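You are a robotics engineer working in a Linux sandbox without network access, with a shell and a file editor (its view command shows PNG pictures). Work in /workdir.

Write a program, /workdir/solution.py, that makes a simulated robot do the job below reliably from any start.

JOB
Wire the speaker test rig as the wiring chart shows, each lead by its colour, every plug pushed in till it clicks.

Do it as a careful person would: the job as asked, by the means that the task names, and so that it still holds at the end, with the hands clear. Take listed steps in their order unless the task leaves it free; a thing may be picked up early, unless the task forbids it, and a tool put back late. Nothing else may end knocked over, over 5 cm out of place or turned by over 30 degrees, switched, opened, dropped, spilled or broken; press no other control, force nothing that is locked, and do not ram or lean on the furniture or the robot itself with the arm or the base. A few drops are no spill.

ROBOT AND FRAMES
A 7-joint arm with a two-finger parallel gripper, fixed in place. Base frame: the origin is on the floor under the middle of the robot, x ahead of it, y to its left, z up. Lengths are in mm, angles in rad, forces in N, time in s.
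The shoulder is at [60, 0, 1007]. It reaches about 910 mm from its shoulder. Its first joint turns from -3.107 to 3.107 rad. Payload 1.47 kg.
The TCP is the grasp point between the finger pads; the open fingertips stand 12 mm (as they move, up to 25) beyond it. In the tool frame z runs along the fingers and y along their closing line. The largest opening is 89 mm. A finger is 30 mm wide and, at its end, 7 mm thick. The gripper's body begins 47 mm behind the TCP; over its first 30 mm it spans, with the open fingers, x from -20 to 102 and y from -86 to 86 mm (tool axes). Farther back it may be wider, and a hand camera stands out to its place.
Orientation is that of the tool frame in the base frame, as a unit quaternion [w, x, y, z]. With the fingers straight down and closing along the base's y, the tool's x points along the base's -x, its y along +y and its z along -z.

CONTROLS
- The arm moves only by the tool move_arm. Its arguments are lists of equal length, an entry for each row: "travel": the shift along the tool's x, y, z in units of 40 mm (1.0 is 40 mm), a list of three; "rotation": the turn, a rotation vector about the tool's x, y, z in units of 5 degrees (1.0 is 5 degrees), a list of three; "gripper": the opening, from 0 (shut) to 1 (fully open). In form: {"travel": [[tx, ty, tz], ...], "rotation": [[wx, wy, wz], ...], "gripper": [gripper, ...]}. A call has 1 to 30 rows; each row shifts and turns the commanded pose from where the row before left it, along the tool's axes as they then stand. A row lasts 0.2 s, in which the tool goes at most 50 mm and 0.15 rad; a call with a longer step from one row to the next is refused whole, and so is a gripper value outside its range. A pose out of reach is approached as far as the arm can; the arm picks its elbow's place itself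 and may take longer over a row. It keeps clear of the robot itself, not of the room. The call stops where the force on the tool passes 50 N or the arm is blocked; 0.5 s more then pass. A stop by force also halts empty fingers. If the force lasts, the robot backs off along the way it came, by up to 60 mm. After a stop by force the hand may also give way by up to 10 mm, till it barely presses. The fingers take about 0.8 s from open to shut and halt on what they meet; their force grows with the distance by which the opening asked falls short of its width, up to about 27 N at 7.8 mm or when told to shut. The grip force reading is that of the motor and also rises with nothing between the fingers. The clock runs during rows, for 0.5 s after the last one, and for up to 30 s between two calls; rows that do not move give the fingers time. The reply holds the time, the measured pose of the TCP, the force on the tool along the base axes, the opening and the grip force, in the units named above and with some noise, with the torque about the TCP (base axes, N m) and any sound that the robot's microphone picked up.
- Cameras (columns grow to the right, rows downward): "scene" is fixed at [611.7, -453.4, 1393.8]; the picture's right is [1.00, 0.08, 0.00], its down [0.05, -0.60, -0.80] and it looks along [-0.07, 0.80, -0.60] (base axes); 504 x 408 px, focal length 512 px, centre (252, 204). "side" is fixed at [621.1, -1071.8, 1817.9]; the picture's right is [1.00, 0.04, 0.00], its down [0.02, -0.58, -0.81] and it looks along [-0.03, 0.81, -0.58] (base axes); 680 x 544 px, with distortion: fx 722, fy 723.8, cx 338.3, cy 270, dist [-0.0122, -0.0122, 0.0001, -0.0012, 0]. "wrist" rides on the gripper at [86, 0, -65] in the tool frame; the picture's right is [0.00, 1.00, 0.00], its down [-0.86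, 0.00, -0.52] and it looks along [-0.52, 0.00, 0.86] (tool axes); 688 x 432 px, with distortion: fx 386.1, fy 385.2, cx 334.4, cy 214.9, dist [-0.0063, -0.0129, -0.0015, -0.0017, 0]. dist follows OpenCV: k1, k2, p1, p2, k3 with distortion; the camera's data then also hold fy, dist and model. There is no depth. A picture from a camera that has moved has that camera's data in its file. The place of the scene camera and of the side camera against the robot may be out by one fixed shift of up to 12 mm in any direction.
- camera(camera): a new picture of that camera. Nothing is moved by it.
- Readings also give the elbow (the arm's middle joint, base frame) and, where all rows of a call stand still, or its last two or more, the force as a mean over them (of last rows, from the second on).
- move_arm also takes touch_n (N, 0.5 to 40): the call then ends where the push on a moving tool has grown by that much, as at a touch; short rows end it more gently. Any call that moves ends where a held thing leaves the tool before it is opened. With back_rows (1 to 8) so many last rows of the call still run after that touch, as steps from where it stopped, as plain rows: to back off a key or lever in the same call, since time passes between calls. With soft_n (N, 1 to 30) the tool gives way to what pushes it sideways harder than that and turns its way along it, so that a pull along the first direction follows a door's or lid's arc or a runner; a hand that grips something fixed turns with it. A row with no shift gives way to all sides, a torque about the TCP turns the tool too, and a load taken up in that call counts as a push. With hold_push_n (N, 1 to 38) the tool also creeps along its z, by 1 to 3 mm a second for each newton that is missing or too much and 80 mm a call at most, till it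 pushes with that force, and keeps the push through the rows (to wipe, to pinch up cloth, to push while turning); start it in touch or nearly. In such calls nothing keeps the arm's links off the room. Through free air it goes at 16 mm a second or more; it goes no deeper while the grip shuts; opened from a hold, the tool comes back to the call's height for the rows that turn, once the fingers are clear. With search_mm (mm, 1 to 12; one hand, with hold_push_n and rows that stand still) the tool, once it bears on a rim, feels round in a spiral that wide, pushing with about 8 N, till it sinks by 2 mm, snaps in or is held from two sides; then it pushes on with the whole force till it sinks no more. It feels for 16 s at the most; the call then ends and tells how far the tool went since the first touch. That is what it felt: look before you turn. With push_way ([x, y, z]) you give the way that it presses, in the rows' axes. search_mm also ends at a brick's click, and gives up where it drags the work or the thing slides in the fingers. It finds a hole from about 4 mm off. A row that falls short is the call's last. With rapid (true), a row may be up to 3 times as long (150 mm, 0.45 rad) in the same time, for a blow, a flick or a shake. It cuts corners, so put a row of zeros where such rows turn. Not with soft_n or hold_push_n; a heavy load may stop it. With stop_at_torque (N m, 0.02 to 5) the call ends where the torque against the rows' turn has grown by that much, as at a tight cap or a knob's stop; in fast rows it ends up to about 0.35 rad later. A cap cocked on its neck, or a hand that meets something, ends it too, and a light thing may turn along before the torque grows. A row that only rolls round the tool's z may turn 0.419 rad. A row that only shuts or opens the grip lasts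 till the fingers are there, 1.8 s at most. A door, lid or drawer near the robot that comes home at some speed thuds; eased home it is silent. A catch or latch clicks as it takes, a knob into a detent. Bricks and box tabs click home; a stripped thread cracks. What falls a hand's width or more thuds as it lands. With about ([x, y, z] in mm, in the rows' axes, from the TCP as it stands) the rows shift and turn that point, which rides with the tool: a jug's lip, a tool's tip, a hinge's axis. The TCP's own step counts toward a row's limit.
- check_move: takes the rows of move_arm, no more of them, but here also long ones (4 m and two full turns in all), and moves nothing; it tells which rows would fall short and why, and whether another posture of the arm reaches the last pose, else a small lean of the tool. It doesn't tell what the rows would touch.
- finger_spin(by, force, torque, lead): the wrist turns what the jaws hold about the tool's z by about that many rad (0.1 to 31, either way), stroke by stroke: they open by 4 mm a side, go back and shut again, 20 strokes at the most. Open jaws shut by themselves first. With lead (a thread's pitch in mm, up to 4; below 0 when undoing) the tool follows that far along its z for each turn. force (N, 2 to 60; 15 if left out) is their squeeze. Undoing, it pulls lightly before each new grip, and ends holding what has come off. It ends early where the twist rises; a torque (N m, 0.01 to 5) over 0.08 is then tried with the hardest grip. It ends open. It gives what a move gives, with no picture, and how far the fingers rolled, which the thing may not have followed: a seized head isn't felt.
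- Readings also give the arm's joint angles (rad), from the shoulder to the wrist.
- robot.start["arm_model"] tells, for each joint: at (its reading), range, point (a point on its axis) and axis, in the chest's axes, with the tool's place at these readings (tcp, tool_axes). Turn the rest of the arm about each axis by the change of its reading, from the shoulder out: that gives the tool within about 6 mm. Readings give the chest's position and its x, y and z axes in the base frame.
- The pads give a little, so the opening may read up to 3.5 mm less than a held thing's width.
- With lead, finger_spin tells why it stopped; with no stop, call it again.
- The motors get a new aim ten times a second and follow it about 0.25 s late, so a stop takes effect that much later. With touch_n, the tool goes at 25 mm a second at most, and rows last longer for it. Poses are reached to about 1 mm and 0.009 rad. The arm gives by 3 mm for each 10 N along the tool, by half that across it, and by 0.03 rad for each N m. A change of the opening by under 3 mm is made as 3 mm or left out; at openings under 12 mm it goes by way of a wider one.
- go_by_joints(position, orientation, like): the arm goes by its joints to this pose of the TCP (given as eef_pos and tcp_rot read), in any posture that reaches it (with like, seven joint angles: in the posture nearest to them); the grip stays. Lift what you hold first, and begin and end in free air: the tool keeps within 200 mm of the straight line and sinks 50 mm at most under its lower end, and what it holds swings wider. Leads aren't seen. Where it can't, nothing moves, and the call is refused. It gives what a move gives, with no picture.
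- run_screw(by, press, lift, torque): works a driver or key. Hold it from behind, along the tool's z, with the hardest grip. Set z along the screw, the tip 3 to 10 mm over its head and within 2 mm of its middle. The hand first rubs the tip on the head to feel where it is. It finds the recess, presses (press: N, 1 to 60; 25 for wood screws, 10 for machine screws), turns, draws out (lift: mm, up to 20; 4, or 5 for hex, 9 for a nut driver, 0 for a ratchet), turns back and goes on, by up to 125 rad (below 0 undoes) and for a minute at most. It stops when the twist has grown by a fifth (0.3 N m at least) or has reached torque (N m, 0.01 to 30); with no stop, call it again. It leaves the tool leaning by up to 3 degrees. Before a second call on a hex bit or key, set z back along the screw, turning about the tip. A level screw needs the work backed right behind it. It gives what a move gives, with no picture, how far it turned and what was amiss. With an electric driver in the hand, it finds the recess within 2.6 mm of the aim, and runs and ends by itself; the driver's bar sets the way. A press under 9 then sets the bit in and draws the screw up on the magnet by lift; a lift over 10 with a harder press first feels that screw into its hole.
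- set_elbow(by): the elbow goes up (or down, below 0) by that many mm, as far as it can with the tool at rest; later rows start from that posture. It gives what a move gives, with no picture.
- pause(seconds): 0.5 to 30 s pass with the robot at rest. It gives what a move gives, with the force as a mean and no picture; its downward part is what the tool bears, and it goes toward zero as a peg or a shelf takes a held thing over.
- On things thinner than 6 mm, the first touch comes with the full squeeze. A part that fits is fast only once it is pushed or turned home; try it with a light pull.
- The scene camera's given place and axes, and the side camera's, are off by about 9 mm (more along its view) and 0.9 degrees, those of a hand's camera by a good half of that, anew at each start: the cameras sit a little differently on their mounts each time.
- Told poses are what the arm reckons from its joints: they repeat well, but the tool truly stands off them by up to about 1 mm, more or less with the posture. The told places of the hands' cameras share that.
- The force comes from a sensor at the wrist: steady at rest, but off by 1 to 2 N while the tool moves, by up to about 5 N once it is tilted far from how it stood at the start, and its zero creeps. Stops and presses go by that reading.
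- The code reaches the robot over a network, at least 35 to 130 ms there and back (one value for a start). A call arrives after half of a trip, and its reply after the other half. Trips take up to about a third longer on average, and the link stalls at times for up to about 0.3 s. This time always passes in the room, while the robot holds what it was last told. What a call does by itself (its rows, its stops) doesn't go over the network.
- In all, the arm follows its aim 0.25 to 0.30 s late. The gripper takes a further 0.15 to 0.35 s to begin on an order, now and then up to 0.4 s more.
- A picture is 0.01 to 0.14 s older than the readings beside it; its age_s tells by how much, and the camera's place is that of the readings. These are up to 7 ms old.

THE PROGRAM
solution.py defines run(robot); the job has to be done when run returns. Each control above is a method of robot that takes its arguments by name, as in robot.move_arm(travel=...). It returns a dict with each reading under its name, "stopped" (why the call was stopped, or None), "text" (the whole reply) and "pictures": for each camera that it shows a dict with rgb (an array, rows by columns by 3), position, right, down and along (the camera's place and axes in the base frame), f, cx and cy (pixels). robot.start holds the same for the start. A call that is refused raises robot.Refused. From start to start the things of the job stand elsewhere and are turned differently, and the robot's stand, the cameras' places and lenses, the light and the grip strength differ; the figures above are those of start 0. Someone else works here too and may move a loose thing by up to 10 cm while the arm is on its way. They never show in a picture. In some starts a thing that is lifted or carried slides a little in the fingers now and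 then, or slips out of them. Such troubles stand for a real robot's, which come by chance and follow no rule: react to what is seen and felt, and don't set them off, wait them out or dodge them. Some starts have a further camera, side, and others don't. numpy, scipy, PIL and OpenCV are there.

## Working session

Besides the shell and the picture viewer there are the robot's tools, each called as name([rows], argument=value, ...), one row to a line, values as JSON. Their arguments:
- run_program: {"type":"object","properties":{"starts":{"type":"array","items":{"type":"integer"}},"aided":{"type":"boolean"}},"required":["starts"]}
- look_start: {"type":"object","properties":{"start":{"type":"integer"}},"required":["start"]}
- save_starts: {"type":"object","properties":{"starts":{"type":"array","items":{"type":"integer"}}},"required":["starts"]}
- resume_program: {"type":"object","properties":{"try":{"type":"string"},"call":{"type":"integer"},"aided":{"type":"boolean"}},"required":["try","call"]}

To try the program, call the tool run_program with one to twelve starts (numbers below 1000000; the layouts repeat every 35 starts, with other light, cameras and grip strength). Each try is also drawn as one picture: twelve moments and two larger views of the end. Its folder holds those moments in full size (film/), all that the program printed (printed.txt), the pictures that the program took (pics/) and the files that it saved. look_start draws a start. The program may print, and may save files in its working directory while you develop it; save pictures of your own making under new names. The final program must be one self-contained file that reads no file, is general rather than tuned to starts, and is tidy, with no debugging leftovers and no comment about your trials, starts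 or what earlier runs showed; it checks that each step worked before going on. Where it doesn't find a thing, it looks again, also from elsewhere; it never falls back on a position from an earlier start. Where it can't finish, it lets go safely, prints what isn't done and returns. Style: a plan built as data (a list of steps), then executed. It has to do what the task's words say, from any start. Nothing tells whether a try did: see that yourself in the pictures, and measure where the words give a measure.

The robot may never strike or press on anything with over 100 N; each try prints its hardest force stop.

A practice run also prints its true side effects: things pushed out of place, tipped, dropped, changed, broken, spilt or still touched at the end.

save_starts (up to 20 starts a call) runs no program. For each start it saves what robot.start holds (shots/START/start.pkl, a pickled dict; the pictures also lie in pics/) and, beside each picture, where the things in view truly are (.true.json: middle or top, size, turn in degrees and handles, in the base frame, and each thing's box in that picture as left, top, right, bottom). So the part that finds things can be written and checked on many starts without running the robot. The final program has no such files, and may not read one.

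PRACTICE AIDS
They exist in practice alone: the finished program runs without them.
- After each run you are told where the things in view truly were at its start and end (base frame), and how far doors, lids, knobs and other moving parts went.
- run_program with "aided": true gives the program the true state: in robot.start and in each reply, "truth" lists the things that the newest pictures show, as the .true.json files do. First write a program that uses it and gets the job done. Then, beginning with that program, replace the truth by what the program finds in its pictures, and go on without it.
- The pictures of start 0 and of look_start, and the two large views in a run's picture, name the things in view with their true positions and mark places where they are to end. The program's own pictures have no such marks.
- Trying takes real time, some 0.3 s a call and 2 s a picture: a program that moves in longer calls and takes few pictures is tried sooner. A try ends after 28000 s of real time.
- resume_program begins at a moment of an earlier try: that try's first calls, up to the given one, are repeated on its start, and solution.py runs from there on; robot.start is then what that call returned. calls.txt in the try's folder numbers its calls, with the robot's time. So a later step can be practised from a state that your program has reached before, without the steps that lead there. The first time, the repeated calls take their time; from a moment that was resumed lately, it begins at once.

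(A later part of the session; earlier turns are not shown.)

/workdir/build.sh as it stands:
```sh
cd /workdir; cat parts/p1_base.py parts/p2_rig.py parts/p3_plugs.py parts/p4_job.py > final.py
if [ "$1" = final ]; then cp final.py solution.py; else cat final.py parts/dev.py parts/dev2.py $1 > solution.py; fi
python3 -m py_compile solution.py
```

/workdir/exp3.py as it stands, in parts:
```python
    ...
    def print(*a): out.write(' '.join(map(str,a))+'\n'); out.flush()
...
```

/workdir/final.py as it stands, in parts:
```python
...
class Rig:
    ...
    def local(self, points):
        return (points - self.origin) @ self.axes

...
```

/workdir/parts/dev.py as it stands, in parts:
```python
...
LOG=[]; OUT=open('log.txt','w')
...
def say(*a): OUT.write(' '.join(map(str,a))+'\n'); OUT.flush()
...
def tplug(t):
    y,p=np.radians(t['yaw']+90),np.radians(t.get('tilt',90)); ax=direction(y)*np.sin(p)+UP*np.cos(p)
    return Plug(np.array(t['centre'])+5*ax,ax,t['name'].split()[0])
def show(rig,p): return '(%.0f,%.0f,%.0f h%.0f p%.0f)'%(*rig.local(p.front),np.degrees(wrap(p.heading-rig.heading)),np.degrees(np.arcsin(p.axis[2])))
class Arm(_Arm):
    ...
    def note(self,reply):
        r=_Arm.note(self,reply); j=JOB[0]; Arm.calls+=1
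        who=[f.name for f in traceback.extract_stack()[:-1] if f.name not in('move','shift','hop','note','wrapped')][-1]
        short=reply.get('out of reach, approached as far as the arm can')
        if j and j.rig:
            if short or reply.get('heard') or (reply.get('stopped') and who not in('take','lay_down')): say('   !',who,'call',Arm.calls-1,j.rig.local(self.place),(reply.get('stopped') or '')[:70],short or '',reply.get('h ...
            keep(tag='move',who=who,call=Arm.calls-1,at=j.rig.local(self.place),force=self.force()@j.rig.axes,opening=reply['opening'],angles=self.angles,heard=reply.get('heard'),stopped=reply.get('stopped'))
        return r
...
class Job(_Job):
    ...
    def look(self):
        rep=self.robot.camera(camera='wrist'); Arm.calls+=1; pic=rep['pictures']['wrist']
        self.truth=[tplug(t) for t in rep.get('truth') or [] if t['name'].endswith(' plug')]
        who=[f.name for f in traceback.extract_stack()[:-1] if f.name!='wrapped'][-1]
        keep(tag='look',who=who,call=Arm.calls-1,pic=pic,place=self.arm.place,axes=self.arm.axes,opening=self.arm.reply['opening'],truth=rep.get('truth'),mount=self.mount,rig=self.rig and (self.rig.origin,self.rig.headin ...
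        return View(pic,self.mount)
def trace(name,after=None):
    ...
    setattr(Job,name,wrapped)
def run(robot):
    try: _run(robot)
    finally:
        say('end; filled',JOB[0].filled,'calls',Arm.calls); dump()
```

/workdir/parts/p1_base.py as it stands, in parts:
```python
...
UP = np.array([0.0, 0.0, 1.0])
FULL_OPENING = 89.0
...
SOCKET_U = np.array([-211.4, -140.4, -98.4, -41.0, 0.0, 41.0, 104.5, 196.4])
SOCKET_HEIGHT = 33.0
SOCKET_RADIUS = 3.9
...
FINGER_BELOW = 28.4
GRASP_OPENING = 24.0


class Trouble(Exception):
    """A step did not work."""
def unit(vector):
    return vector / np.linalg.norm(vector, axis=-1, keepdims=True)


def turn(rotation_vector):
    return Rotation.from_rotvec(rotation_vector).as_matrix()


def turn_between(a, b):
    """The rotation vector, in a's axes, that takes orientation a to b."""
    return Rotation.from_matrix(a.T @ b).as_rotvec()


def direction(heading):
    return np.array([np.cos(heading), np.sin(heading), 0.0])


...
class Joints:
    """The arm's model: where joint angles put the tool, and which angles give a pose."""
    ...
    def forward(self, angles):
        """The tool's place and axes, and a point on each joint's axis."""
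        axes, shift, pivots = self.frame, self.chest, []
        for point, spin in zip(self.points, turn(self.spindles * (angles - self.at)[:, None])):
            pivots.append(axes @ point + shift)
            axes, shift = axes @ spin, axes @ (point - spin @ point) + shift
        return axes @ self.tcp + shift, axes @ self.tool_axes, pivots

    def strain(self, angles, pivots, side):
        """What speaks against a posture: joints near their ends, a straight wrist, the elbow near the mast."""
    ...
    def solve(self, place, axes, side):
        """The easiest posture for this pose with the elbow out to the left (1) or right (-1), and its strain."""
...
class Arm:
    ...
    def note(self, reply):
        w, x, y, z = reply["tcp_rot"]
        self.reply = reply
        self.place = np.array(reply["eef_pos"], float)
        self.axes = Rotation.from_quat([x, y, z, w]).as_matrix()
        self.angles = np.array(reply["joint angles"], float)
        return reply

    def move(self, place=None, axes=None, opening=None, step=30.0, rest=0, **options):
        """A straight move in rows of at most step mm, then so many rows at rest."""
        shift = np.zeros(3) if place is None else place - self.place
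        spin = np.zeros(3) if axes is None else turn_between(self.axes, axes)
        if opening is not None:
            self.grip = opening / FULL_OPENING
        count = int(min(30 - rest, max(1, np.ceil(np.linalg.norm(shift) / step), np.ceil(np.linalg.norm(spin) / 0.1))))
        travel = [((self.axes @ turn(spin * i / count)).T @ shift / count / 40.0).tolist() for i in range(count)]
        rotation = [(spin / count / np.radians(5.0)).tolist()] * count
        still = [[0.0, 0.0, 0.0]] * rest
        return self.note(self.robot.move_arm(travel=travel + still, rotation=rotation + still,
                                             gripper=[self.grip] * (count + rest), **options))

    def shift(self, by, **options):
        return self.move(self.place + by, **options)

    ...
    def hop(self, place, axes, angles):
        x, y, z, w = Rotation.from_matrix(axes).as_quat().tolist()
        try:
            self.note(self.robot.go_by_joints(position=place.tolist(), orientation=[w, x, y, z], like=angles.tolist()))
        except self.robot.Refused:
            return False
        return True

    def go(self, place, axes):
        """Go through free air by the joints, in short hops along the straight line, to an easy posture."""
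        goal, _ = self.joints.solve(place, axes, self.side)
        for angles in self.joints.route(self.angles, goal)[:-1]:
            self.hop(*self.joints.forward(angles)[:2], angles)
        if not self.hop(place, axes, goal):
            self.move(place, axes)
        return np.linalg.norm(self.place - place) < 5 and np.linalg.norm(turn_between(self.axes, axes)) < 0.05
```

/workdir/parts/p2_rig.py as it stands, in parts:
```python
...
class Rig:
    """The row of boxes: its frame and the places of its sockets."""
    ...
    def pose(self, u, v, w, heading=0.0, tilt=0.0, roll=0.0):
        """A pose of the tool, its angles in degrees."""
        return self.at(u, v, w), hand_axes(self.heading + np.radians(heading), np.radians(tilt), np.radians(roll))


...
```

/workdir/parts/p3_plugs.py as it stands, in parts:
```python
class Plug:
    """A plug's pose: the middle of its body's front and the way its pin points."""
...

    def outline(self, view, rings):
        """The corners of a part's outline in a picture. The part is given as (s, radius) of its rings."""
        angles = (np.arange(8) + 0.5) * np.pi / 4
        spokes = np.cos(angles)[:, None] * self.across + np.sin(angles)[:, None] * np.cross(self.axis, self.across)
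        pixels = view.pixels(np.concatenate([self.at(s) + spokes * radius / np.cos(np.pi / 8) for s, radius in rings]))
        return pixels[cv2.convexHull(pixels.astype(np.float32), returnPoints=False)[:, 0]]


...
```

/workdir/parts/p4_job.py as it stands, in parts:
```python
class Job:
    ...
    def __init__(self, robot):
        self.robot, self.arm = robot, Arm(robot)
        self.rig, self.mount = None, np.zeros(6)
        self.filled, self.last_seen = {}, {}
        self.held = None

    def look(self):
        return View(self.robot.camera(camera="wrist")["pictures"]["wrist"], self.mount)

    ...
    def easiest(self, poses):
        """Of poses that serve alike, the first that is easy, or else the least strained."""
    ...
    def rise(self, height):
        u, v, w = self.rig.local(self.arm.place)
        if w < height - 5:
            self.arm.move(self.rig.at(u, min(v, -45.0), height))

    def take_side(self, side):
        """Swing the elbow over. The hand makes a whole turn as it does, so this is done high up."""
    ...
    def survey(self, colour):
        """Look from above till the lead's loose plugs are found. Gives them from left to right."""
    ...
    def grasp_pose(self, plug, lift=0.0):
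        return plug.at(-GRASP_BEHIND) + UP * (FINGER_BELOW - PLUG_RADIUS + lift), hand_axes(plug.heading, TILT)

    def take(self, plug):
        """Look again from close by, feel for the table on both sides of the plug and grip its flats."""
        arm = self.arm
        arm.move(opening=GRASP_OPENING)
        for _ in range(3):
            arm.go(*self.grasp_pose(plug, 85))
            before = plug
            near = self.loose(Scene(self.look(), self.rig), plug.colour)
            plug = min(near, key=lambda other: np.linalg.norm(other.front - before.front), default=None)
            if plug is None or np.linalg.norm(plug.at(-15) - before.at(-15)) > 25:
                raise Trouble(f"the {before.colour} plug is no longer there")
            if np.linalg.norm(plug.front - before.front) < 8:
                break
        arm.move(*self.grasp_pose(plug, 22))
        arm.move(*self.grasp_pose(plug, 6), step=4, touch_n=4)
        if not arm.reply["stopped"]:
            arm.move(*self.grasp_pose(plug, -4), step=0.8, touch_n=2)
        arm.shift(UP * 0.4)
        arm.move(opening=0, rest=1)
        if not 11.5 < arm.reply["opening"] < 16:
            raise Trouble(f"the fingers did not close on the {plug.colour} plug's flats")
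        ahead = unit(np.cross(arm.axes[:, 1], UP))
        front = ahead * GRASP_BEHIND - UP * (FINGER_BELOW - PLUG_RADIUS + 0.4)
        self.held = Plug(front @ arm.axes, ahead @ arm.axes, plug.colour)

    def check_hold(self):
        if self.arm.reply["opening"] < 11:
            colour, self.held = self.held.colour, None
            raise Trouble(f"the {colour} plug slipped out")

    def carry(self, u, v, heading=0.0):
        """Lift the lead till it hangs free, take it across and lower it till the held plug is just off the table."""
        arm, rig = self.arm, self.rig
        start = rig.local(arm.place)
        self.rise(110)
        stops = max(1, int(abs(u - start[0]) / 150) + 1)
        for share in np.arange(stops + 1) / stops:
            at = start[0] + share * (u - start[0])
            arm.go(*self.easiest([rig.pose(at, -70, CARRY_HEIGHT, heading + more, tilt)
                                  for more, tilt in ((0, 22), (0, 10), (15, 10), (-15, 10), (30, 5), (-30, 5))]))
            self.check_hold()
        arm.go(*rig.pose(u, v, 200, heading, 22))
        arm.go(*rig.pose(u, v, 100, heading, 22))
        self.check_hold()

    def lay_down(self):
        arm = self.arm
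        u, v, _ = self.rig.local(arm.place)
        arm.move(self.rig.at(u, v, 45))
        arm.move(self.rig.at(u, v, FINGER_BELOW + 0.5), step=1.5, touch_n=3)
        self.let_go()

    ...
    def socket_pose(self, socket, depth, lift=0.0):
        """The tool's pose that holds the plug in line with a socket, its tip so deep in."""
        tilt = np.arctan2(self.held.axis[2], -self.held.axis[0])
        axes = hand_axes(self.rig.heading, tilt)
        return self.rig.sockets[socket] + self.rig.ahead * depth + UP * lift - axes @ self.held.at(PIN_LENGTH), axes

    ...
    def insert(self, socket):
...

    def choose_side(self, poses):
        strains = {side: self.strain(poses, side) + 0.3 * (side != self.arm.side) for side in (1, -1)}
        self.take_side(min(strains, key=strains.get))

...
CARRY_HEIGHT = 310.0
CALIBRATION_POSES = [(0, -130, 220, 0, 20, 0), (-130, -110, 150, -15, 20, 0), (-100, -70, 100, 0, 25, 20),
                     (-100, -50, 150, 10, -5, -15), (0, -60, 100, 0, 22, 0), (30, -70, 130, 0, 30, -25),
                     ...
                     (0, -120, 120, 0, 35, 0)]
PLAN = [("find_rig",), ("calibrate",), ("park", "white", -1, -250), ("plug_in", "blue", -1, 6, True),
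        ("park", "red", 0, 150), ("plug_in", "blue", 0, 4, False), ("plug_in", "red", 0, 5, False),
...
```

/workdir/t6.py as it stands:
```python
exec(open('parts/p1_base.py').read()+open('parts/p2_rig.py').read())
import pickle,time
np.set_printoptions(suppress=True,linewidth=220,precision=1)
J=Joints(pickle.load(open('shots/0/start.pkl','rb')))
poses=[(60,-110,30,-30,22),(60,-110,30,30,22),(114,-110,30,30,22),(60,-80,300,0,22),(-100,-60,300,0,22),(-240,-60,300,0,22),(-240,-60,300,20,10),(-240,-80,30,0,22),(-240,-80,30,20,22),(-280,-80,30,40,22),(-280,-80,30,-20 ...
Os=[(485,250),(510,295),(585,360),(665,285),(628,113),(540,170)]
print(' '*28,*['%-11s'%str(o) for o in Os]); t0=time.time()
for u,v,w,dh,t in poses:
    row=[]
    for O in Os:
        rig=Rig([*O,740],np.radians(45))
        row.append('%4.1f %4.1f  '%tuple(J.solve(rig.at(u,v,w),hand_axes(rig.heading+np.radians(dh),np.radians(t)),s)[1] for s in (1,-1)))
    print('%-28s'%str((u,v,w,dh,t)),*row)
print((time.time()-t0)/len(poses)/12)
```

```bash
cd /workdir && sed -i 's/ax=direction(y)\*np.sin(p)+UP\*np.cos(p)/ax=direction(y)*np.sin(p)-UP*np.cos(p)/' parts/dev.py && python3 - <<'EOF'
s=open('t6.py').read()
a=s.index('poses=['); b=s.index('\n',a)
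s=s[:a]+'poses=[(u,-50,w,dh,t) for u,w in ((100,330),(-100,330),(-290,330),(195,360),(-50,360)) for dh,t in ((0,0),(0,-15),(20,0),(20,-15))]+[(-260,-80,160,0,10),(-260,-80,160,20,10),(-300,-100,30,80,22),(-156,-100,30,45,22),(180,-100,30,-70,22),(140,-100,30,-60,22)]'+s[b:]
open('t6.py','w').write(s)
EOF
python3 t6.py
```

```text
                             (485, 250)  (510, 295)  (585, 360)  (665, 285)  (628, 113)  (540, 170) 
(100, -50, 330, 0, 0)         0.0  0.5    0.0  0.6    0.0  1.2    inf  inf    0.0  inf    0.0  1.2  
(100, -50, 330, 0, -15)       0.0  0.6    0.0  0.8    inf  inf    inf  inf    inf  inf    0.0  inf  
(100, -50, 330, 20, 0)        0.0  inf    0.0  inf    0.0  inf    inf  inf    0.0  inf    0.0  inf  
(100, -50, 330, 20, -15)      0.0  inf    0.0  inf    inf  inf    inf  inf    0.0  inf    0.0  inf  
(-100, -50, 330, 0, 0)        1.5  0.1    0.4  0.1    0.1  0.2    0.0  0.6    0.0  0.5    1.2  0.2  
(-100, -50, 330, 0, -15)      0.1  0.1    0.1  0.1    0.9  1.0    inf  inf    0.0  0.6    0.0  0.2  
(-100, -50, 330, 20, 0)       1.1  0.3    0.8  0.3    0.0  0.9    0.0  inf    0.0  inf    1.1  0.5  
(-100, -50, 330, 20, -15)     0.0  0.3    0.0  0.4    0.0  inf    inf  inf    0.0  inf    0.0  0.5  
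(-290, -50, 330, 0, 0)        inf  0.0    inf  0.0    0.9  0.0    0.3  0.1    1.4  0.1    1.4  0.0  
(-290, -50, 330, 0, -15)      inf  0.0    0.6  0.0    inf  inf    inf  inf    0.0  0.1    1.1  0.0  
(-290, -50, 330, 20, 0)       0.9  0.0    0.8  0.1    0.1  0.3    0.0  0.6    1.0  0.3    1.3  0.1  
(-290, -50, 330, 20, -15)     0.8  0.1    0.3  0.1    inf  inf    inf  inf    0.0  0.3    0.2  0.1  
(195, -50, 360, 0, 0)         0.0  inf    0.0  inf    inf  inf    inf  inf    inf  inf    0.0  inf  
(195, -50, 360, 0, -15)       0.0  inf    0.0  inf    inf  inf    inf  inf    inf  inf    0.6  inf  
(195, -50, 360, 20, 0)        0.0  inf    0.0  inf    inf  inf    inf  inf    inf  inf    0.0  inf  
(195, -50, 360, 20, -15)      0.0  inf    0.0  inf    inf  inf    inf  inf    inf  inf    0.0  inf  
(-50, -50, 360, 0, 0)         1.3  0.2    0.0  0.2    0.1  0.4    0.0  1.1    0.0  0.9    1.0  0.3  
(-50, -50, 360, 0, -15)       0.0  0.2    0.0  0.2    inf  inf    inf  inf    0.0  1.4    0.0  0.3  
(-50, -50, 360, 20, 0)        1.0  0.4    0.0  0.5    0.0  inf    0.0  inf    0.0  inf    0.0  0.9  
(-50, -50, 360, 20, -15)      0.0  0.4    0.0  0.7    inf  inf    inf  inf    0.0  inf    0.0  0.9  
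(-260, -80, 160, 0, 10)       2.1  1.1    inf  0.0    1.3  0.0    0.2  0.0    1.3  0.0    1.8  0.0  
(-260, -80, 160, 20, 10)      1.4  0.0    0.5  0.0    0.1  0.0    0.0  0.2    1.1  0.4    1.4  0.1  
(-300, -100, 30, 80, 22)      0.1  inf    0.1  inf    0.0  inf    0.0  1.4    0.0  1.2    0.1  1.1  
(-156, -100, 30, 45, 22)      0.1  1.1    0.1  1.0    0.0  inf    0.0  inf    0.0  1.1    0.0  0.9  
(180, -100, 30, -70, 22)      0.6  0.0    1.0  0.0    inf  0.0    inf  0.0    0.2  0.0    0.1  0.0  
(140, -100, 30, -60, 22)      0.0  0.0    0.5  0.0    1.1  0.0    0.8  0.0    0.0  0.0    0.0  0.0  
0.05164075967593071
```

```bash
cd /workdir && cat > t10.py <<'EOF'
exec(open('parts/p1_base.py').read()+open('parts/p2_rig.py').read())
import pickle,time
np.set_printoptions(suppress=True,linewidth=220,precision=2)
J=Joints(pickle.load(open('shots/0/start.pkl','rb')))
def extreme(rig,u,v,w,tilt,side,sign,roll=0):
    # follow the solution while turning, keep 0.08 from the limits
    q,_=J.solve(*rig.pose(u,v,w,-sign*30,tilt,roll),side); best=None
    for dh in np.arange(-30,130,5)*sign:
        place,axes=rig.pose(u,v,w,dh,tilt,roll)
        def m(a):
            t,A,pv=J.forward(a); return np.r_[(t-place)/2,100*turn_between(A,axes),0.05*(a-q),J.strain(a,pv,side)[9:10]]
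        f=least_squares(m,np.clip(q,J.limits[:,0]+.11,J.limits[:,1]-.11),bounds=(J.limits[:,0]+.1,J.limits[:,1]-.1),max_nfev=100)
        if np.abs(f.fun[:6]).max()>.3: break
        q=f.x; best=dh
    return best,q,J.forward(q)[2][3].round()
for O in [(485,250),(594,360),(667,289),(628,113)]:
    rig=Rig([*O,740],np.radians(45)); print(O)
    for u,t in ((140,22),(180,22),(180,30)): print('  P right',u,t,*extreme(rig,u,-100,30,t,1,-1))
    for u,roll in ((104,0),(196,0),(196,25),(196,-25)): print('  N left',u,roll,*extreme(rig,u,-26,55,22,-1,1,roll))
EOF
python3 t10.py
```

```text
(485, 250)
  P right 140 22 -70 [ 1.64  0.95 -1.24  2.4   1.41  0.54  2.94] [  93.  251. 1164.]
  P right 180 22 -75 [ 1.6   1.3  -1.37  2.31  1.57  0.86  2.95] [ 104.  286. 1076.]
  P right 180 30 -75 [ 1.53  0.97 -1.14  2.35  1.48  0.35  2.95] [ 119.  251. 1155.]
  N left 104 0 5 [-1.07  1.    1.3   2.26 -1.34  0.65 -2.93] [ 227. -199. 1152.]
  N left 196 0 -5 [-1.09  1.09  1.28  2.09 -1.35  0.73 -2.93] [ 228. -214. 1128.]
  N left 196 25 -15 [-1.19  1.49  1.43  1.97 -1.18  0.94 -2.95] [ 217. -252. 1024.]
  N left 196 -25 20 [-0.88  0.71  0.93  2.17 -1.72  0.25 -2.94] [ 229. -139. 1209.]
(594, 360)
  P right 140 22 -55 [ 1.45  1.18 -1.21  1.93  1.38  0.74  2.92] [ 142.  270. 1102.]
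  P right 180 22 -55 [ 1.32  1.15 -1.16  1.86  1.35  0.71  2.88] [ 176.  255. 1108.]
  P right 180 30 -60 [ 1.39  1.19 -1.15  1.91  1.42  0.55  2.95] [ 157.  267. 1095.]
  N left 104 0 5 [-0.56  1.19  1.21  1.72 -1.29  0.81 -2.95] [ 322. -106. 1100.]
  N left 196 0 -5 [-0.57  1.25  1.21  1.54 -1.29  0.86 -2.95] [ 325. -113. 1082.]
  N left 196 25 -15 [-0.67  1.53  1.44  1.43 -1.15  0.98 -2.95] [ 323. -140. 1011.]
  N left 196 -25 10 [-0.45  0.98  0.92  1.69 -1.58  0.6  -2.88] [ 314.  -76. 1143.]
(667, 289)
  P right 140 22 -60 [ 1.14  1.19 -1.15  1.71  1.3   0.75  2.95] [ 220.  235. 1095.]
  P right 180 22 -60 [ 1.04  1.25 -1.17  1.61  1.33  0.8   2.92] [ 246.  221. 1080.]
  P right 180 30 -60 [ 1.08  1.2  -1.08  1.7   1.39  0.56  2.85] [ 235.  227. 1089.]
  N left 104 0 -5 [-0.61  1.42  1.39  1.5  -1.48  1.02 -2.95] [ 328. -125. 1041.]
  N left 196 0 -20 [-0.51  1.32  1.18  1.25 -1.29  0.92 -2.89] [ 336.  -97. 1061.]
  N left 196 25 -25 [-0.56  1.82  1.87  1.1  -1.57  1.27 -2.95] [ 331. -109.  949.]
  N left 196 -25 -5 [-0.38  1.07  0.84  1.42 -1.48  0.7  -2.87] [ 329.  -65. 1116.]
(628, 113)
  P right 140 22 -80 [ 1.04  1.25 -1.26  1.9   1.43  0.81  2.94] [ 247.  218. 1084.]
  P right 180 22 -80 [ 0.89  1.23 -1.2   1.78  1.36  0.78  2.95] [ 276.  188. 1088.]
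  P right 180 30 -80 [ 0.91  1.16 -1.1   1.85  1.39  0.52  2.9 ] [ 267.  192. 1102.]
  N left 104 0 -15 [-1.05  1.26  1.31  1.81 -1.39  0.87 -2.95] [ 244. -221. 1084.]
  N left 196 0 -25 [-0.98  1.46  1.43  1.51 -1.53  1.06 -2.95] [ 266. -213. 1031.]
  N left 196 25 None [-0.97  1.79  1.75  1.33 -1.44  1.27 -3.02] [ 265. -209.  952.]
  N left 196 -25 -10 [-0.8   0.99  0.9   1.67 -1.56  0.59 -2.91] [ 272. -160. 1141.]
```

```bash
cd /workdir && python3 - <<'EOF'
s=open('parts/p1_base.py').read()
a=s.index('    def move(self'); b=s.index('    def shift(self')
s=s[:a]+'''    def move(self, place=None, axes=None, opening=None, step=30.0, rest=0, smooth=False, **options):
        """A straight move in rows of about step mm, then so many rows at rest."""
        shift = np.zeros(3) if place is None else place - self.place
        spin = np.zeros(3) if axes is None else turn_between(self.axes, axes)
        if opening is not None:
            self.grip = opening / FULL_OPENING
        count = int(np.clip(np.ceil(max(np.linalg.norm(shift) / step, np.linalg.norm(spin) / 0.09)), 1, 30 - rest))
        done = (1 - np.cos(np.linspace(0, np.pi, count + 1))) / 2 if smooth else np.linspace(0, 1, count + 1)
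        shares = np.r_[np.diff(done), np.zeros(rest)]
        travel = [((self.axes @ turn(spin * so_far)).T @ shift * share / 40.0).tolist()
                  for so_far, share in zip(np.r_[done, np.ones(rest)], shares)]
        rotation = (shares[:, None] * spin / np.radians(5.0)).tolist()
        return self.note(self.robot.move_arm(travel=travel, rotation=rotation, gripper=[self.grip] * len(shares), **options))

'''+s[b:]
s=s.replace('''        if not self.hop(place, axes, goal):
            self.move(place, axes)
        return np.linalg.norm(self.place - place) < 5 and np.linalg.norm(turn_between(self.axes, axes)) < 0.05
''','''        if not self.hop(place, axes, goal):
            self.move(place, axes)
        return self.is_at(place, axes)

    def glide(self, place, axes):
        """Go so softly that a hanging lead does not swing. Where the arm is cramped it goes by its joints."""
        if max(self.joints.solve(*pose, self.side)[1] for pose in ((self.place, self.axes), (place, axes))) < 0.4:
            self.move(place, axes, step=min(12.0, np.linalg.norm(place - self.place) / 14 + 0.1), smooth=True)
        return self.go(place, axes)

    def is_at(self, place, axes):
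        return np.linalg.norm(self.place - place) < 5 and np.linalg.norm(turn_between(self.axes, axes)) < 0.05
''')
s=s.replace('SOCKET_HEIGHT = 33.0','SOCKET_HEIGHT = 33.0')
s=s.replace('GRASP_OPENING = 24.0\n','GRASP_OPENING = 24.0\nHANG = 311.0\n')
open('parts/p1_base.py','w').write(s)

s=open('parts/p4_job.py').read()
a=s.index('    def carry(self'); b=s.index('    def lay_down(self')
s=s[:a]+'''    def hanging_pose(self, u, clearance):
        """An easy pose in which the lead hangs free, its lower plug over u and so far off the table."""
        poses = []
        for tilt, heading in ((22, 0), (10, 0), (32, 0), (0, 0), (10, 15), (-12, 0), (0, 20), (-12, 20), (-12, 35),
                              (40, 0), (22, -20), (10, -30)):
            place, axes = self.rig.pose(u, -120, HANG + clearance + 0.65 * (tilt - 22), heading, tilt)
            poses.append((place + direction(self.rig.heading + np.radians(heading)) * (70 - 0.6 * tilt), axes))
        return self.easiest(poses)

    def carry(self, u, free_side):
        """Lift the lead till it hangs, take it across, and lower it at u with its free plug to that side."""
        arm, rig = self.arm, self.rig
        self.rise(100)
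        first, last = rig.local(arm.place)[0], u + 60 * free_side
        for at in np.linspace(first, last, 2 + int(abs(last - first) / 250)):
            arm.glide(*self.hanging_pose(at, 28))
            self.check_hold()
        arm.glide(*self.hanging_pose(last, -25))
        arm.glide(*self.easiest([rig.pose(u, -80, 100, heading, 22) for heading in (0, 15, -15, 30)]))
        self.check_hold()

'''+s[b:]
s=s.replace('''        self.held = None
        self.arm.shift(UP * 30, step=15)''','''        self.held = None
        if self.rig.local(self.arm.place)[1] > -36:
            self.arm.shift(-self.rig.ahead * 8, step=8)
        self.arm.shift(UP * 30, step=15)''')
a=s.index('    def choose_side(self'); b=s.index('CALIBRATION_POSES = ')
s=s[:a]+'''    def plan_grasp(self, plug, goal):
        """Pick the elbow's side, and by how much the fingers are to turn the plug as they close on it."""
        options = []
        for side in (self.arm.side, -self.arm.side):
            at_goal = self.strain([goal], side)
            for skew in np.radians([0, 8, -8, 16, -16]):
                strain = self.strain([self.grasp_pose(plug.turned(skew), lift) for lift in (0, 85)], side)
                options.append((max(strain, at_goal) + 3 * abs(skew) + 0.4 * (side != self.arm.side), side, skew))
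                if strain < 0.4:
                    break
            if min(options)[0] < 0.4:
                break
        cost, side, skew = min(options)
        if cost == np.inf:
            raise Trouble(f"the {plug.colour} plug is out of reach")
        self.take_side(side)
        return skew

    def park(self, colour, hold, u):
        plug = self.survey(colour)[hold]
        self.take(plug, self.plan_grasp(plug, self.rig.pose(u, -100, 30, 0, 22)))
        self.carry(u, 1 if hold == 0 else -1)
        self.lay_down()
        self.last_seen[colour] = u - 40

    def plug_in(self, colour, hold, socket, land=None):
        plug = self.survey(colour)[hold]
        self.take(plug, self.plan_grasp(plug, self.rig.pose(SOCKET_U[socket], -30, 56, 0, 22)))
        if land is not None:
            self.carry(land, 1 if hold == 0 else -1)
        self.insert(socket)


'''+s[b:]
a=s.index('PLAN = ['); b=s.index('def run(')
s=s[:a]+'''PLAN = [("find_rig",), ("calibrate",), ("park", "white", -1, -240), ("plug_in", "blue", -1, 6, 140),
        ("plug_in", "blue", 0, 4), ("plug_in", "red", 0, 5, 70),
        ("plug_in", "red", 0, 7), ("plug_in", "yellow", -1, 3), ("plug_in", "yellow", 0, 2),
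        ("plug_in", "white", -1, 1), ("plug_in", "white", 0, 0)]


'''+s[b:]
s=s.replace("def take(self, plug):","def take(self, plug, skew):").replace("arm.move(opening=GRASP_OPENING)\n        for _","arm.move(opening=GRASP_OPENING + 35 * abs(skew))\n        for _")
s=s.replace("arm.go(*self.grasp_pose(plug, 85))","arm.go(*self.grasp_pose(plug.turned(skew), 85))")
s=s.replace("        arm.move(*self.grasp_pose(plug, 22))","        plug = plug.turned(skew)\n        arm.go(*self.grasp_pose(plug, 30))")
s=s.replace("arm.move(self.rig.at(u, v, 45))\n        arm.move(self.rig.at(u, v, FINGER_BELOW + 0.5)","arm.move(self.rig.at(u, v - 15, 45))\n        arm.move(self.rig.at(u, v - 15, FINGER_BELOW + 0.5)")
s=s.replace("self.rig.sockets[socket] + self.rig.ahead * depth + UP * lift","self.rig.sockets[socket] + self.rig.ahead * depth + UP * (lift + 1.2)")
open('parts/p4_job.py','w').write(s)
s=open('parts/p3_plugs.py').read()
s=s.replace('''    def outline(self''','''    def turned(self, angle):
        """The same plug, swung round the place where the fingers take it."""
        axis = turn(UP * angle) @ self.axis
        return Plug(self.at(-20.0) + 20 * axis, axis, self.colour)

    def outline(self''')
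open('parts/p3_plugs.py','w').write(s)
EOF
cat > parts/dev2.py <<'EOF'
def see_held(self,socket):
    self.look(); a=self.arm; want=a.place+a.axes@self.held.front
    t=min(self.truth,key=lambda p:np.linalg.norm(p.front-want))
    say('  held truth-nominal',(t.front-want)@self.rig.axes,show(self.rig,t))
    if np.linalg.norm(t.front-want)>3.5 or abs(t.axis[2])>0.03:
        self.held=Plug((t.front-a.place)@a.axes*[1,0,1],unit(t.axis@a.axes*[1,0,1]),t.colour)
    return np.zeros(3)
Job.see_held=see_held
for n in ('park','plug_in'): trace(n)
trace('calibrate',lambda s,r:say('calibrated',r.round(2),s.rig.origin,np.degrees(s.rig.heading).round(1),s.mount*[100,100,100,1,1,1]))
trace('survey',lambda s,r,c:say('  found',*[show(s.rig,p) for p in r],'| true',*[show(s.rig,p) for p in s.truth if p.colour==c and p.front[2]<765]))
trace('take',lambda s,r,p,skew:say('  took at',s.rig.local(s.arm.place),s.arm.reply['opening'],s.arm.reply['gripper_force'],'side',s.arm.side,'skew',round(np.degrees(skew))))
trace('push_home',lambda s,r,rest:say('  pushed',r,s.rig.local(s.arm.place),[int(round(-(l['force']-rest@s.rig.axes)[1])) for l in LOG[-9:] if l['tag']=='move']))
EOF
sed -i "s/if short or reply.get('heard') or/if short or (reply.get('heard') and (who,reply['heard'])!=('push_home','snap')) or/; s/(reply.get('stopped') or '')\[:70\]/(reply.get('stopped') or '')[:60].replace('the force on the tool changed by as much as','touch')/" parts/dev.py
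sh build.sh
```

```text
(no output)
```

run_program(starts=[0,10], aided=true)

```text
start 0: the program ran to its end; ended at 498 s after 326 calls; force stops 0; side effects: none; picture: runs/015_start0/film.png
truly, at the start (base frame, mm): white lead middle [621.0, 112.0, 743.0]; white plug middle [663.0, 197.0, 747.0], turned -43.0 degrees; white plug middle [703.0, 161.0, 747.0], turned -43.0 degrees; yellow lead middle [462.0, 245.0, 743.0]; yellow plug middle [495.0, 334.0, 747.0], turned -37.0 degrees; yellow plug middle [538.0, 301.0, 747.0], turned -37.0 degrees; blue lead middle [708.0, 15.0, 743.0]; blue plug middle [721.0, 109.0, 747.0], turned -25.0 degrees; blue plug middle [771.0, 86.0, 747.0], turned -25.0 degrees; red lead middle [514.0, 177.0, 743.0]; red plug middle [569.0, 255.0, 747.0], turned -52.0 degrees; red plug middle [602.0, 212.0, 747.0], turned -52.0 degrees
truly, at the end (base frame, mm): white lead middle [476.0, 349.0, 757.0]; white plug middle [512.0, 436.0, 774.0], turned -45.0 degrees; white plug middle [562.0, 386.0, 774.0], turned -45.0 degrees; yellow lead middle [549.0, 271.0, 764.0]; yellow plug middle [591.0, 356.0, 774.0], turned -45.0 degrees; yellow plug middle [633.0, 316.0, 774.0], turned -45.0 degrees; blue lead middle [638.0, 188.0, 757.0]; blue plug middle [662.0, 287.0, 774.0], turned -45.0 degrees; blue plug middle [735.0, 213.0, 774.0], turned -45.0 degrees; red lead middle [687.0, 146.0, 760.0]; red plug middle [690.0, 257.0, 774.0], turned -45.0 degrees; red plug middle [801.0, 148.0, 774.0], turned -45.0 degrees; duster middle [477.0, 631.0, 759.0], its own corners [[571.0, 670.0, 741.0], [511.0, 570.0, 741.0], [402.0, 644.0, 748.0], [482.0, 707.0, 751.0]], 18% lying open; wiring chart middle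 [874.0, 508.0, 873.0], turned -48.0 degrees

start 10: the program ran to its end; ended at 729 s after 484 calls; force stops 1, the hardest at 66 N; side effects: none; picture: runs/015_start10/film.png
truly, at the start (base frame, mm): white lead middle [415.0, 95.0, 743.0]; white plug middle [480.0, 164.0, 747.0], turned -60.0 degrees; white plug middle [507.0, 117.0, 747.0], turned -60.0 degrees; yellow lead middle [260.0, 206.0, 743.0]; yellow plug middle [275.0, 301.0, 747.0], turned -24.0 degrees; yellow plug middle [322.0, 277.0, 747.0], turned -26.0 degrees; blue lead middle [556.0, 2.0, 743.0]; blue plug middle [562.0, 97.0, 747.0], turned -20.0 degrees; blue plug middle [612.0, 78.0, 747.0], turned -20.0 degrees; red lead middle [326.0, 154.0, 743.0]; red plug middle [391.0, 224.0, 747.0], turned -57.0 degrees; red plug middle [401.0, 196.0, 747.0], turned -42.0 degrees
truly, at the end (base frame, mm): white lead middle [298.0, 311.0, 758.0]; white plug middle [334.0, 399.0, 774.0], turned -45.0 degrees; white plug middle [385.0, 350.0, 774.0], turned -45.0 degrees; yellow lead middle [372.0, 236.0, 764.0]; yellow plug middle [415.0, 321.0, 774.0], turned -45.0 degrees; yellow plug middle [455.0, 280.0, 774.0], turned -45.0 degrees; blue lead middle [462.0, 153.0, 757.0]; blue plug middle [485.0, 251.0, 774.0], turned -45.0 degrees; blue plug middle [559.0, 178.0, 774.0], turned -45.0 degrees; red lead middle [510.0, 110.0, 760.0]; red plug middle [513.0, 222.0, 774.0], turned -45.0 degrees; red plug middle [624.0, 113.0, 774.0], turned -45.0 degrees
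no click
no loose white plug was found
the white plug is no longer there
```

```bash
cd /workdir && for d in $(ls -d runs/015*); do echo == $d; cat $d/log.txt | cut -c1-170 | head -70; done
```

```text
== runs/015_start0
calibrated 0.18 [665.9 290.7 739.5] 45.0 [ 0.9  0.5 -0.1  0.6  4.  -1.4]
park white -1 -240 call 36 t 41.8
  found (64,-62,7 h2 p0) (117,-60,7 h2 p0) | true (64,-63,7 h2 p-0) (118,-60,7 h2 p-0)
  took at [119.6 -86.7  28.6] 13.9 26.9 side 1 skew 0
plug_in blue -1 6 140 call 62 t 93.4
  found (167,-84,7 h20 p0) (217,-66,7 h21 p0) | true (166,-85,7 h20 p-0) (217,-66,7 h20 p-0)
  took at [226.2 -91.   28.8] 13.9 27.4 side 1 skew 0
  held truth-nominal [0.4 0.7 0.8] (105,-51,35 h0 p-0)
  pushed True [103.8 -27.5  55.5] [0, 1, 4, 3, 6, 10, 16, 13, 12]
plug_in blue 0 4 call 100 t 158.7
  found (22,-71,7 h31 p0) | true (21,-70,7 h31 p-0)
  took at [ 36.1 -94.5  32.6] 13.6 26.5 side 1 skew 0
  held truth-nominal [-0.2  2.1 -3.2] (-0,-50,31 h1 p-0)
  pushed True [ -0.4 -26.4  58.8] [0, 4, 8, 9, 15, 15, 22, 13, 12]
plug_in red 0 5 70 call 131 t 203.1
  found (-42,-89,7 h-7 p0) (9,-96,7 h-5 p0) | true (-43,-89,7 h-7 p-0) (10,-96,7 h-5 p-0)
  took at [ -45.2 -115.8   28.7] 13.9 26.3 side 1 skew 0
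  held truth-nominal [1.2 0.4 1.1] (43,-52,34 h0 p-0)
  pushed True [ 40.5 -27.8  56. ] [0, 0, 1, 4, 4, 7, 10, 9, 10]
plug_in red 0 7 call 167 t 264.8
  found (167,-85,7 h-49 p0) | true (168,-85,7 h-48 p-0)
  took at [ 146.7 -103.4   28.5] 13.9 27.3 side 1 skew 0
  held truth-nominal [ 0.9 -0.6  0.4] (197,-52,34 h-1 p-0)
   ! enter call 186 [196.5 -54.9  55.3] stopped in row 10: the force on the tool changed by as much   
  pushed True [195.6 -26.7  56.5] [0, 0, 3, 4, 5, 9, 9, 9, 9]
plug_in yellow -1 3 call 200 t 313.2
  found (-152,-85,7 h8 p0) (-98,-78,7 h8 p0) | true (-152,-85,7 h8 p-0) (-98,-78,7 h8 p-0)
  took at [ -94.  -104.2   29. ] 13.9 27.1 side 1 skew 0
  held truth-nominal [0.9 0.1 0.8] (-41,-53,34 h0 p-0)
  pushed True [-41.7 -26.4  55.2] [0, 2, 4, 5, 9, 15, 15, 13, 15]
plug_in yellow 0 2 call 229 t 356.4
  found (-154,-82,7 h47 p0) | true (-154,-82,7 h47 p-0)
  took at [-134.9 -100.1   28.9] 13.9 27.0 side 1 skew 0
  held truth-nominal [-0.1  1.   0.4] (-98,-51,34 h1 p-0)
  pushed True [-99.5 -25.3  54.5] [3, 8, 7, 12, 19, 24, 27, 21, 19]
plug_in white -1 1 call 261 t 403.1
  found (-354,-83,7 h33 p0) (-239,-65,7 h-0 p0) | true (-354,-83,7 h33 p-0) (-240,-68,8 h0 p-8)
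  took at [-239.8  -90.1   28.9] 13.9 27.0 side 1 skew 0
  held truth-nominal [ 0.6 -3.7  0.7] (-140,-57,34 h0 p-8)
  pushed True [-141.5  -25.7   52.1] [1, 6, 8, 9, 15, 21, 18, 17, 18]
plug_in white 0 0 call 292 t 448.0
  found (-273,-104,7 h61 p0) | true (-273,-105,7 h61 p-0)
  took at [-249.9 -116.6   29. ] 13.9 27.0 side 1 skew 0
  held truth-nominal [0.1 0.3 0. ] (-210,-52,34 h1 p-0)
  pushed True [-212.7  -23.8   54.6] [8, 9, 12, 18, 24, 27, 21, 21, 20]
end; filled {6: 'blue', 4: 'blue', 5: 'red', 7: 'red', 3: 'yellow', 2: 'yellow', 1: 'white', 0: 'white'} calls 327
== runs/015_start10
   ! hop refused [340.8 243.2 899.8] [ 2.7  0.7 -2.   2.5  0.6  1.   2.8]
   ! hop refused [320.2 269.5 884. ] [ 3.   0.7 -2.1  2.7  0.9  0.6  2.8]
calibrated 0.21 [486.5 255.2 739.5] 45.0 [-0.5  0.4  0.1  0.4  1.7 -5.7]
park white -1 -240 call 44 t 54.8
  found (60,-65,7 h-15 p0) (112,-79,7 h-15 p0) | true (61,-64,7 h-15 p-0) (114,-78,7 h-15 p-0)
   ! hop refused [ 366.   197.8 1014.1] [ 2.5  0.5 -2.   2.1  0.2  1.5  2.6]
   ! hop refused [ 352.1  205.8 1039.5] [ 3.   0.5 -2.5  2.2  0.3  1.4  2.7]
  took at [ 105.2 -104.1   29.6] 13.5 27.9 side -1 skew 0
plug_in blue -1 6 140 call 86 t 129.0
  found (162,-54,7 h25 p0) (211,-31,7 h24 p0) | true (163,-54,7 h25 p-0) (212,-32,7 h25 p-0)
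   ! hop refused [ 352.7  205.9 1038.9] [ 2.2  0.7 -1.6  1.9 -0.1  1.8  1.4]
   ! hop refused [ 352.5  205.9 1039.3] [ 2.6  0.7 -2.   2.1  0.1  1.5  2. ]
   ! hop refused [ 352.1  205.8 1039.5] [ 3.   0.5 -2.5  2.2  0.3  1.4  2.7]
  took at [221.2 -57.6  28.5] 13.5 28.2 side 1 skew 0
  held truth-nominal [-0.3  1.8  0. ] (104,-51,34 h0 p1)
  pushed True [106.2 -26.4  56.2] [0, 1, 4, 4, 7, 11, 12, 12, 13]
plug_in blue 0 4 call 136 t 214.5
  found (13,-72,7 h36 p0) | true (14,-71,7 h37 p-0)
  took at [ 28.4 -94.2  28.9] 14.0 27.9 side 1 skew 0
  held truth-nominal [0.8 1.1 0.2] (1,-51,34 h0 p-0)
  pushed True [  1.1 -25.8  56.1] [0, 0, 2, 3, 5, 9, 9, 9, 9]
plug_in red 0 5 70 call 172 t 269.0
  found (-45,-86,7 h-12 p0) (-20,-99,7 h3 p0) | true (-44,-85,7 h-12 p-0) (-19,-97,7 h3 p-0)
   ! hop refused [ 360.4  203.6 1014. ] [ 2.5  0.5 -2.   2.1  0.2  1.5  2.6]
   ! hop refused [ 352.1  205.8 1039.5] [ 3.   0.5 -2.5  2.2  0.3  1.4  2.7]
  took at [ -50.5 -111.1   30.7] 14.0 28.3 side -1 skew 8
  held truth-nominal [ 0.7  1.  -1.4] (42,-51,33 h-1 p-0)
  pushed True [ 42.  -25.6  57.2] [0, 0, 4, 4, 10, 16, 21, 15, 13]
plug_in red 0 7 call 225 t 356.4
  found (169,-99,7 h-57 p0) | true (170,-99,7 h-57 p-0)
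   ! hop refused [ 352.7  205.7 1038.8] [ 2.2  0.7 -1.6  1.9 -0.1  1.8  1.4]
   ! hop refused [ 352.5  205.8 1039.3] [ 2.6  0.7 -2.   2.1  0.1  1.5  2. ]
   ! hop refused [ 352.1  205.8 1039.5] [ 3.   0.5 -2.5  2.2  0.3  1.4  2.7]
  took at [ 146.  -115.3   28.9] 14.0 28.2 side 1 skew 0
  held truth-nominal [1.1 2.2 0.6] (198,-51,34 h-2 p-0)
  pushed True [197.7 -26.7  55.4] [0, 2, 4, 4, 8, 12, 12, 12, 13]
plug_in yellow -1 3 call 268 t 422.7
  found (-184,-115,7 h21 p0) (-134,-98,7 h19 p0) | true (-184,-113,7 h21 p-0) (-133,-96,7 h19 p-0)
   ! hop refused [ 337.8  226.  1013.9] [ 2.6  0.5 -2.   2.1  0.2  1.5  2.6]
   ! hop refused [ 352.1  205.8 1039.5] [ 3.   0.5 -2.5  2.2  0.3  1.4  2.7]
  took at [-126.1 -122.2   29.7] 14.0 27.5 side -1 skew 0
  held truth-nominal [ 0.1 -0.1 -0.4] (-41,-52,33 h1 p-0)
  pushed True [-40.  -23.5  55.6] [6, 6, 12, 20, 24, 19, 20, 19, 19]
plug_in yellow 0 2 call 315 t 491.2
  found (-184,-110,7 h66 p0) | true (-183,-110,7 h66 p-0)
   ! hop refused [ 352.8  205.9 1038.9] [ 2.2  0.7 -1.6  1.9 -0.1  1.8  1.3]
   ! hop refused [ 352.6  205.9 1039.3] [ 2.6  0.7 -2.   2.1  0.1  1.5  2. ]
   ! hop refused [ 352.1  205.8 1039.5] [ 3.   0.5 -2.5  2.2  0.3  1.4  2.7]
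  took at [-158.7 -122.7   28.8] 14.0 28.2 side 1 skew 0
  held truth-nominal [0.2 2.  0.2] (-98,-50,34 h0 p-0)
   ! enter call 346 [-98.9 -54.8  56.4] stopped in row 9: the force on the tool changed by as much a  
  pushed True [-97.4 -25.2  56.2] [0, 7, 7, 6, 9, 14, 12, 12, 13]
plug_in white -1 1 call 362 t 563.1
  found (-339,-91,7 h37 p0) (-246,-67,7 h15 p0) | true (-339,-89,7 h36 p-0) (-245,-67,7 h15 p-5)
   ! hop refused [ 322.4  241.7 1014. ] [ 2.6  0.5 -2.   2.   0.2  1.6  2.7]
   ! hop refused [ 352.1  205.8 1039.5] [ 3.   0.5 -2.5  2.2  0.3  1.4  2.7]
  took at [-240.1  -90.5   29.5] 14.0 27.9 side -1 skew 0
  held truth-nominal [ 0.4 -2.3 -0.6] (-140,-55,33 h-1 p-4)
  pushed True [-139.7  -25.1   54.1] [1, 2, 7, 6, 11, 16, 17, 17, 17]
plug_in white 0 0 call 408 t 630.5
  found (-285,-102,7 h62 p0) | true (-284,-102,7 h62 p-0)
  took at [-264.5 -116.5   30. ] 13.5 27.7 side -1 skew -16
   ! hop refused [239.5 356.6 838.1] [ 0.1  0.   1.3  2.5 -1.   0.8 -2.7]
  held truth-nominal [-1.  -1.   0.9] (-212,-54,35 h0 p4)
  pushed False [-209.9  -22.5   55.6] [3, 5, 5, 10, 17, 22, 25, 18, 18]
  TROUBLE in plug_in no click
plug_in white 0 0 call 446 t 686.4
  TROUBLE in survey no loose white plug was found
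  TROUBLE in plug_in no loose white plug was found
plug_in white 0 0 call 464 t 705.8
```

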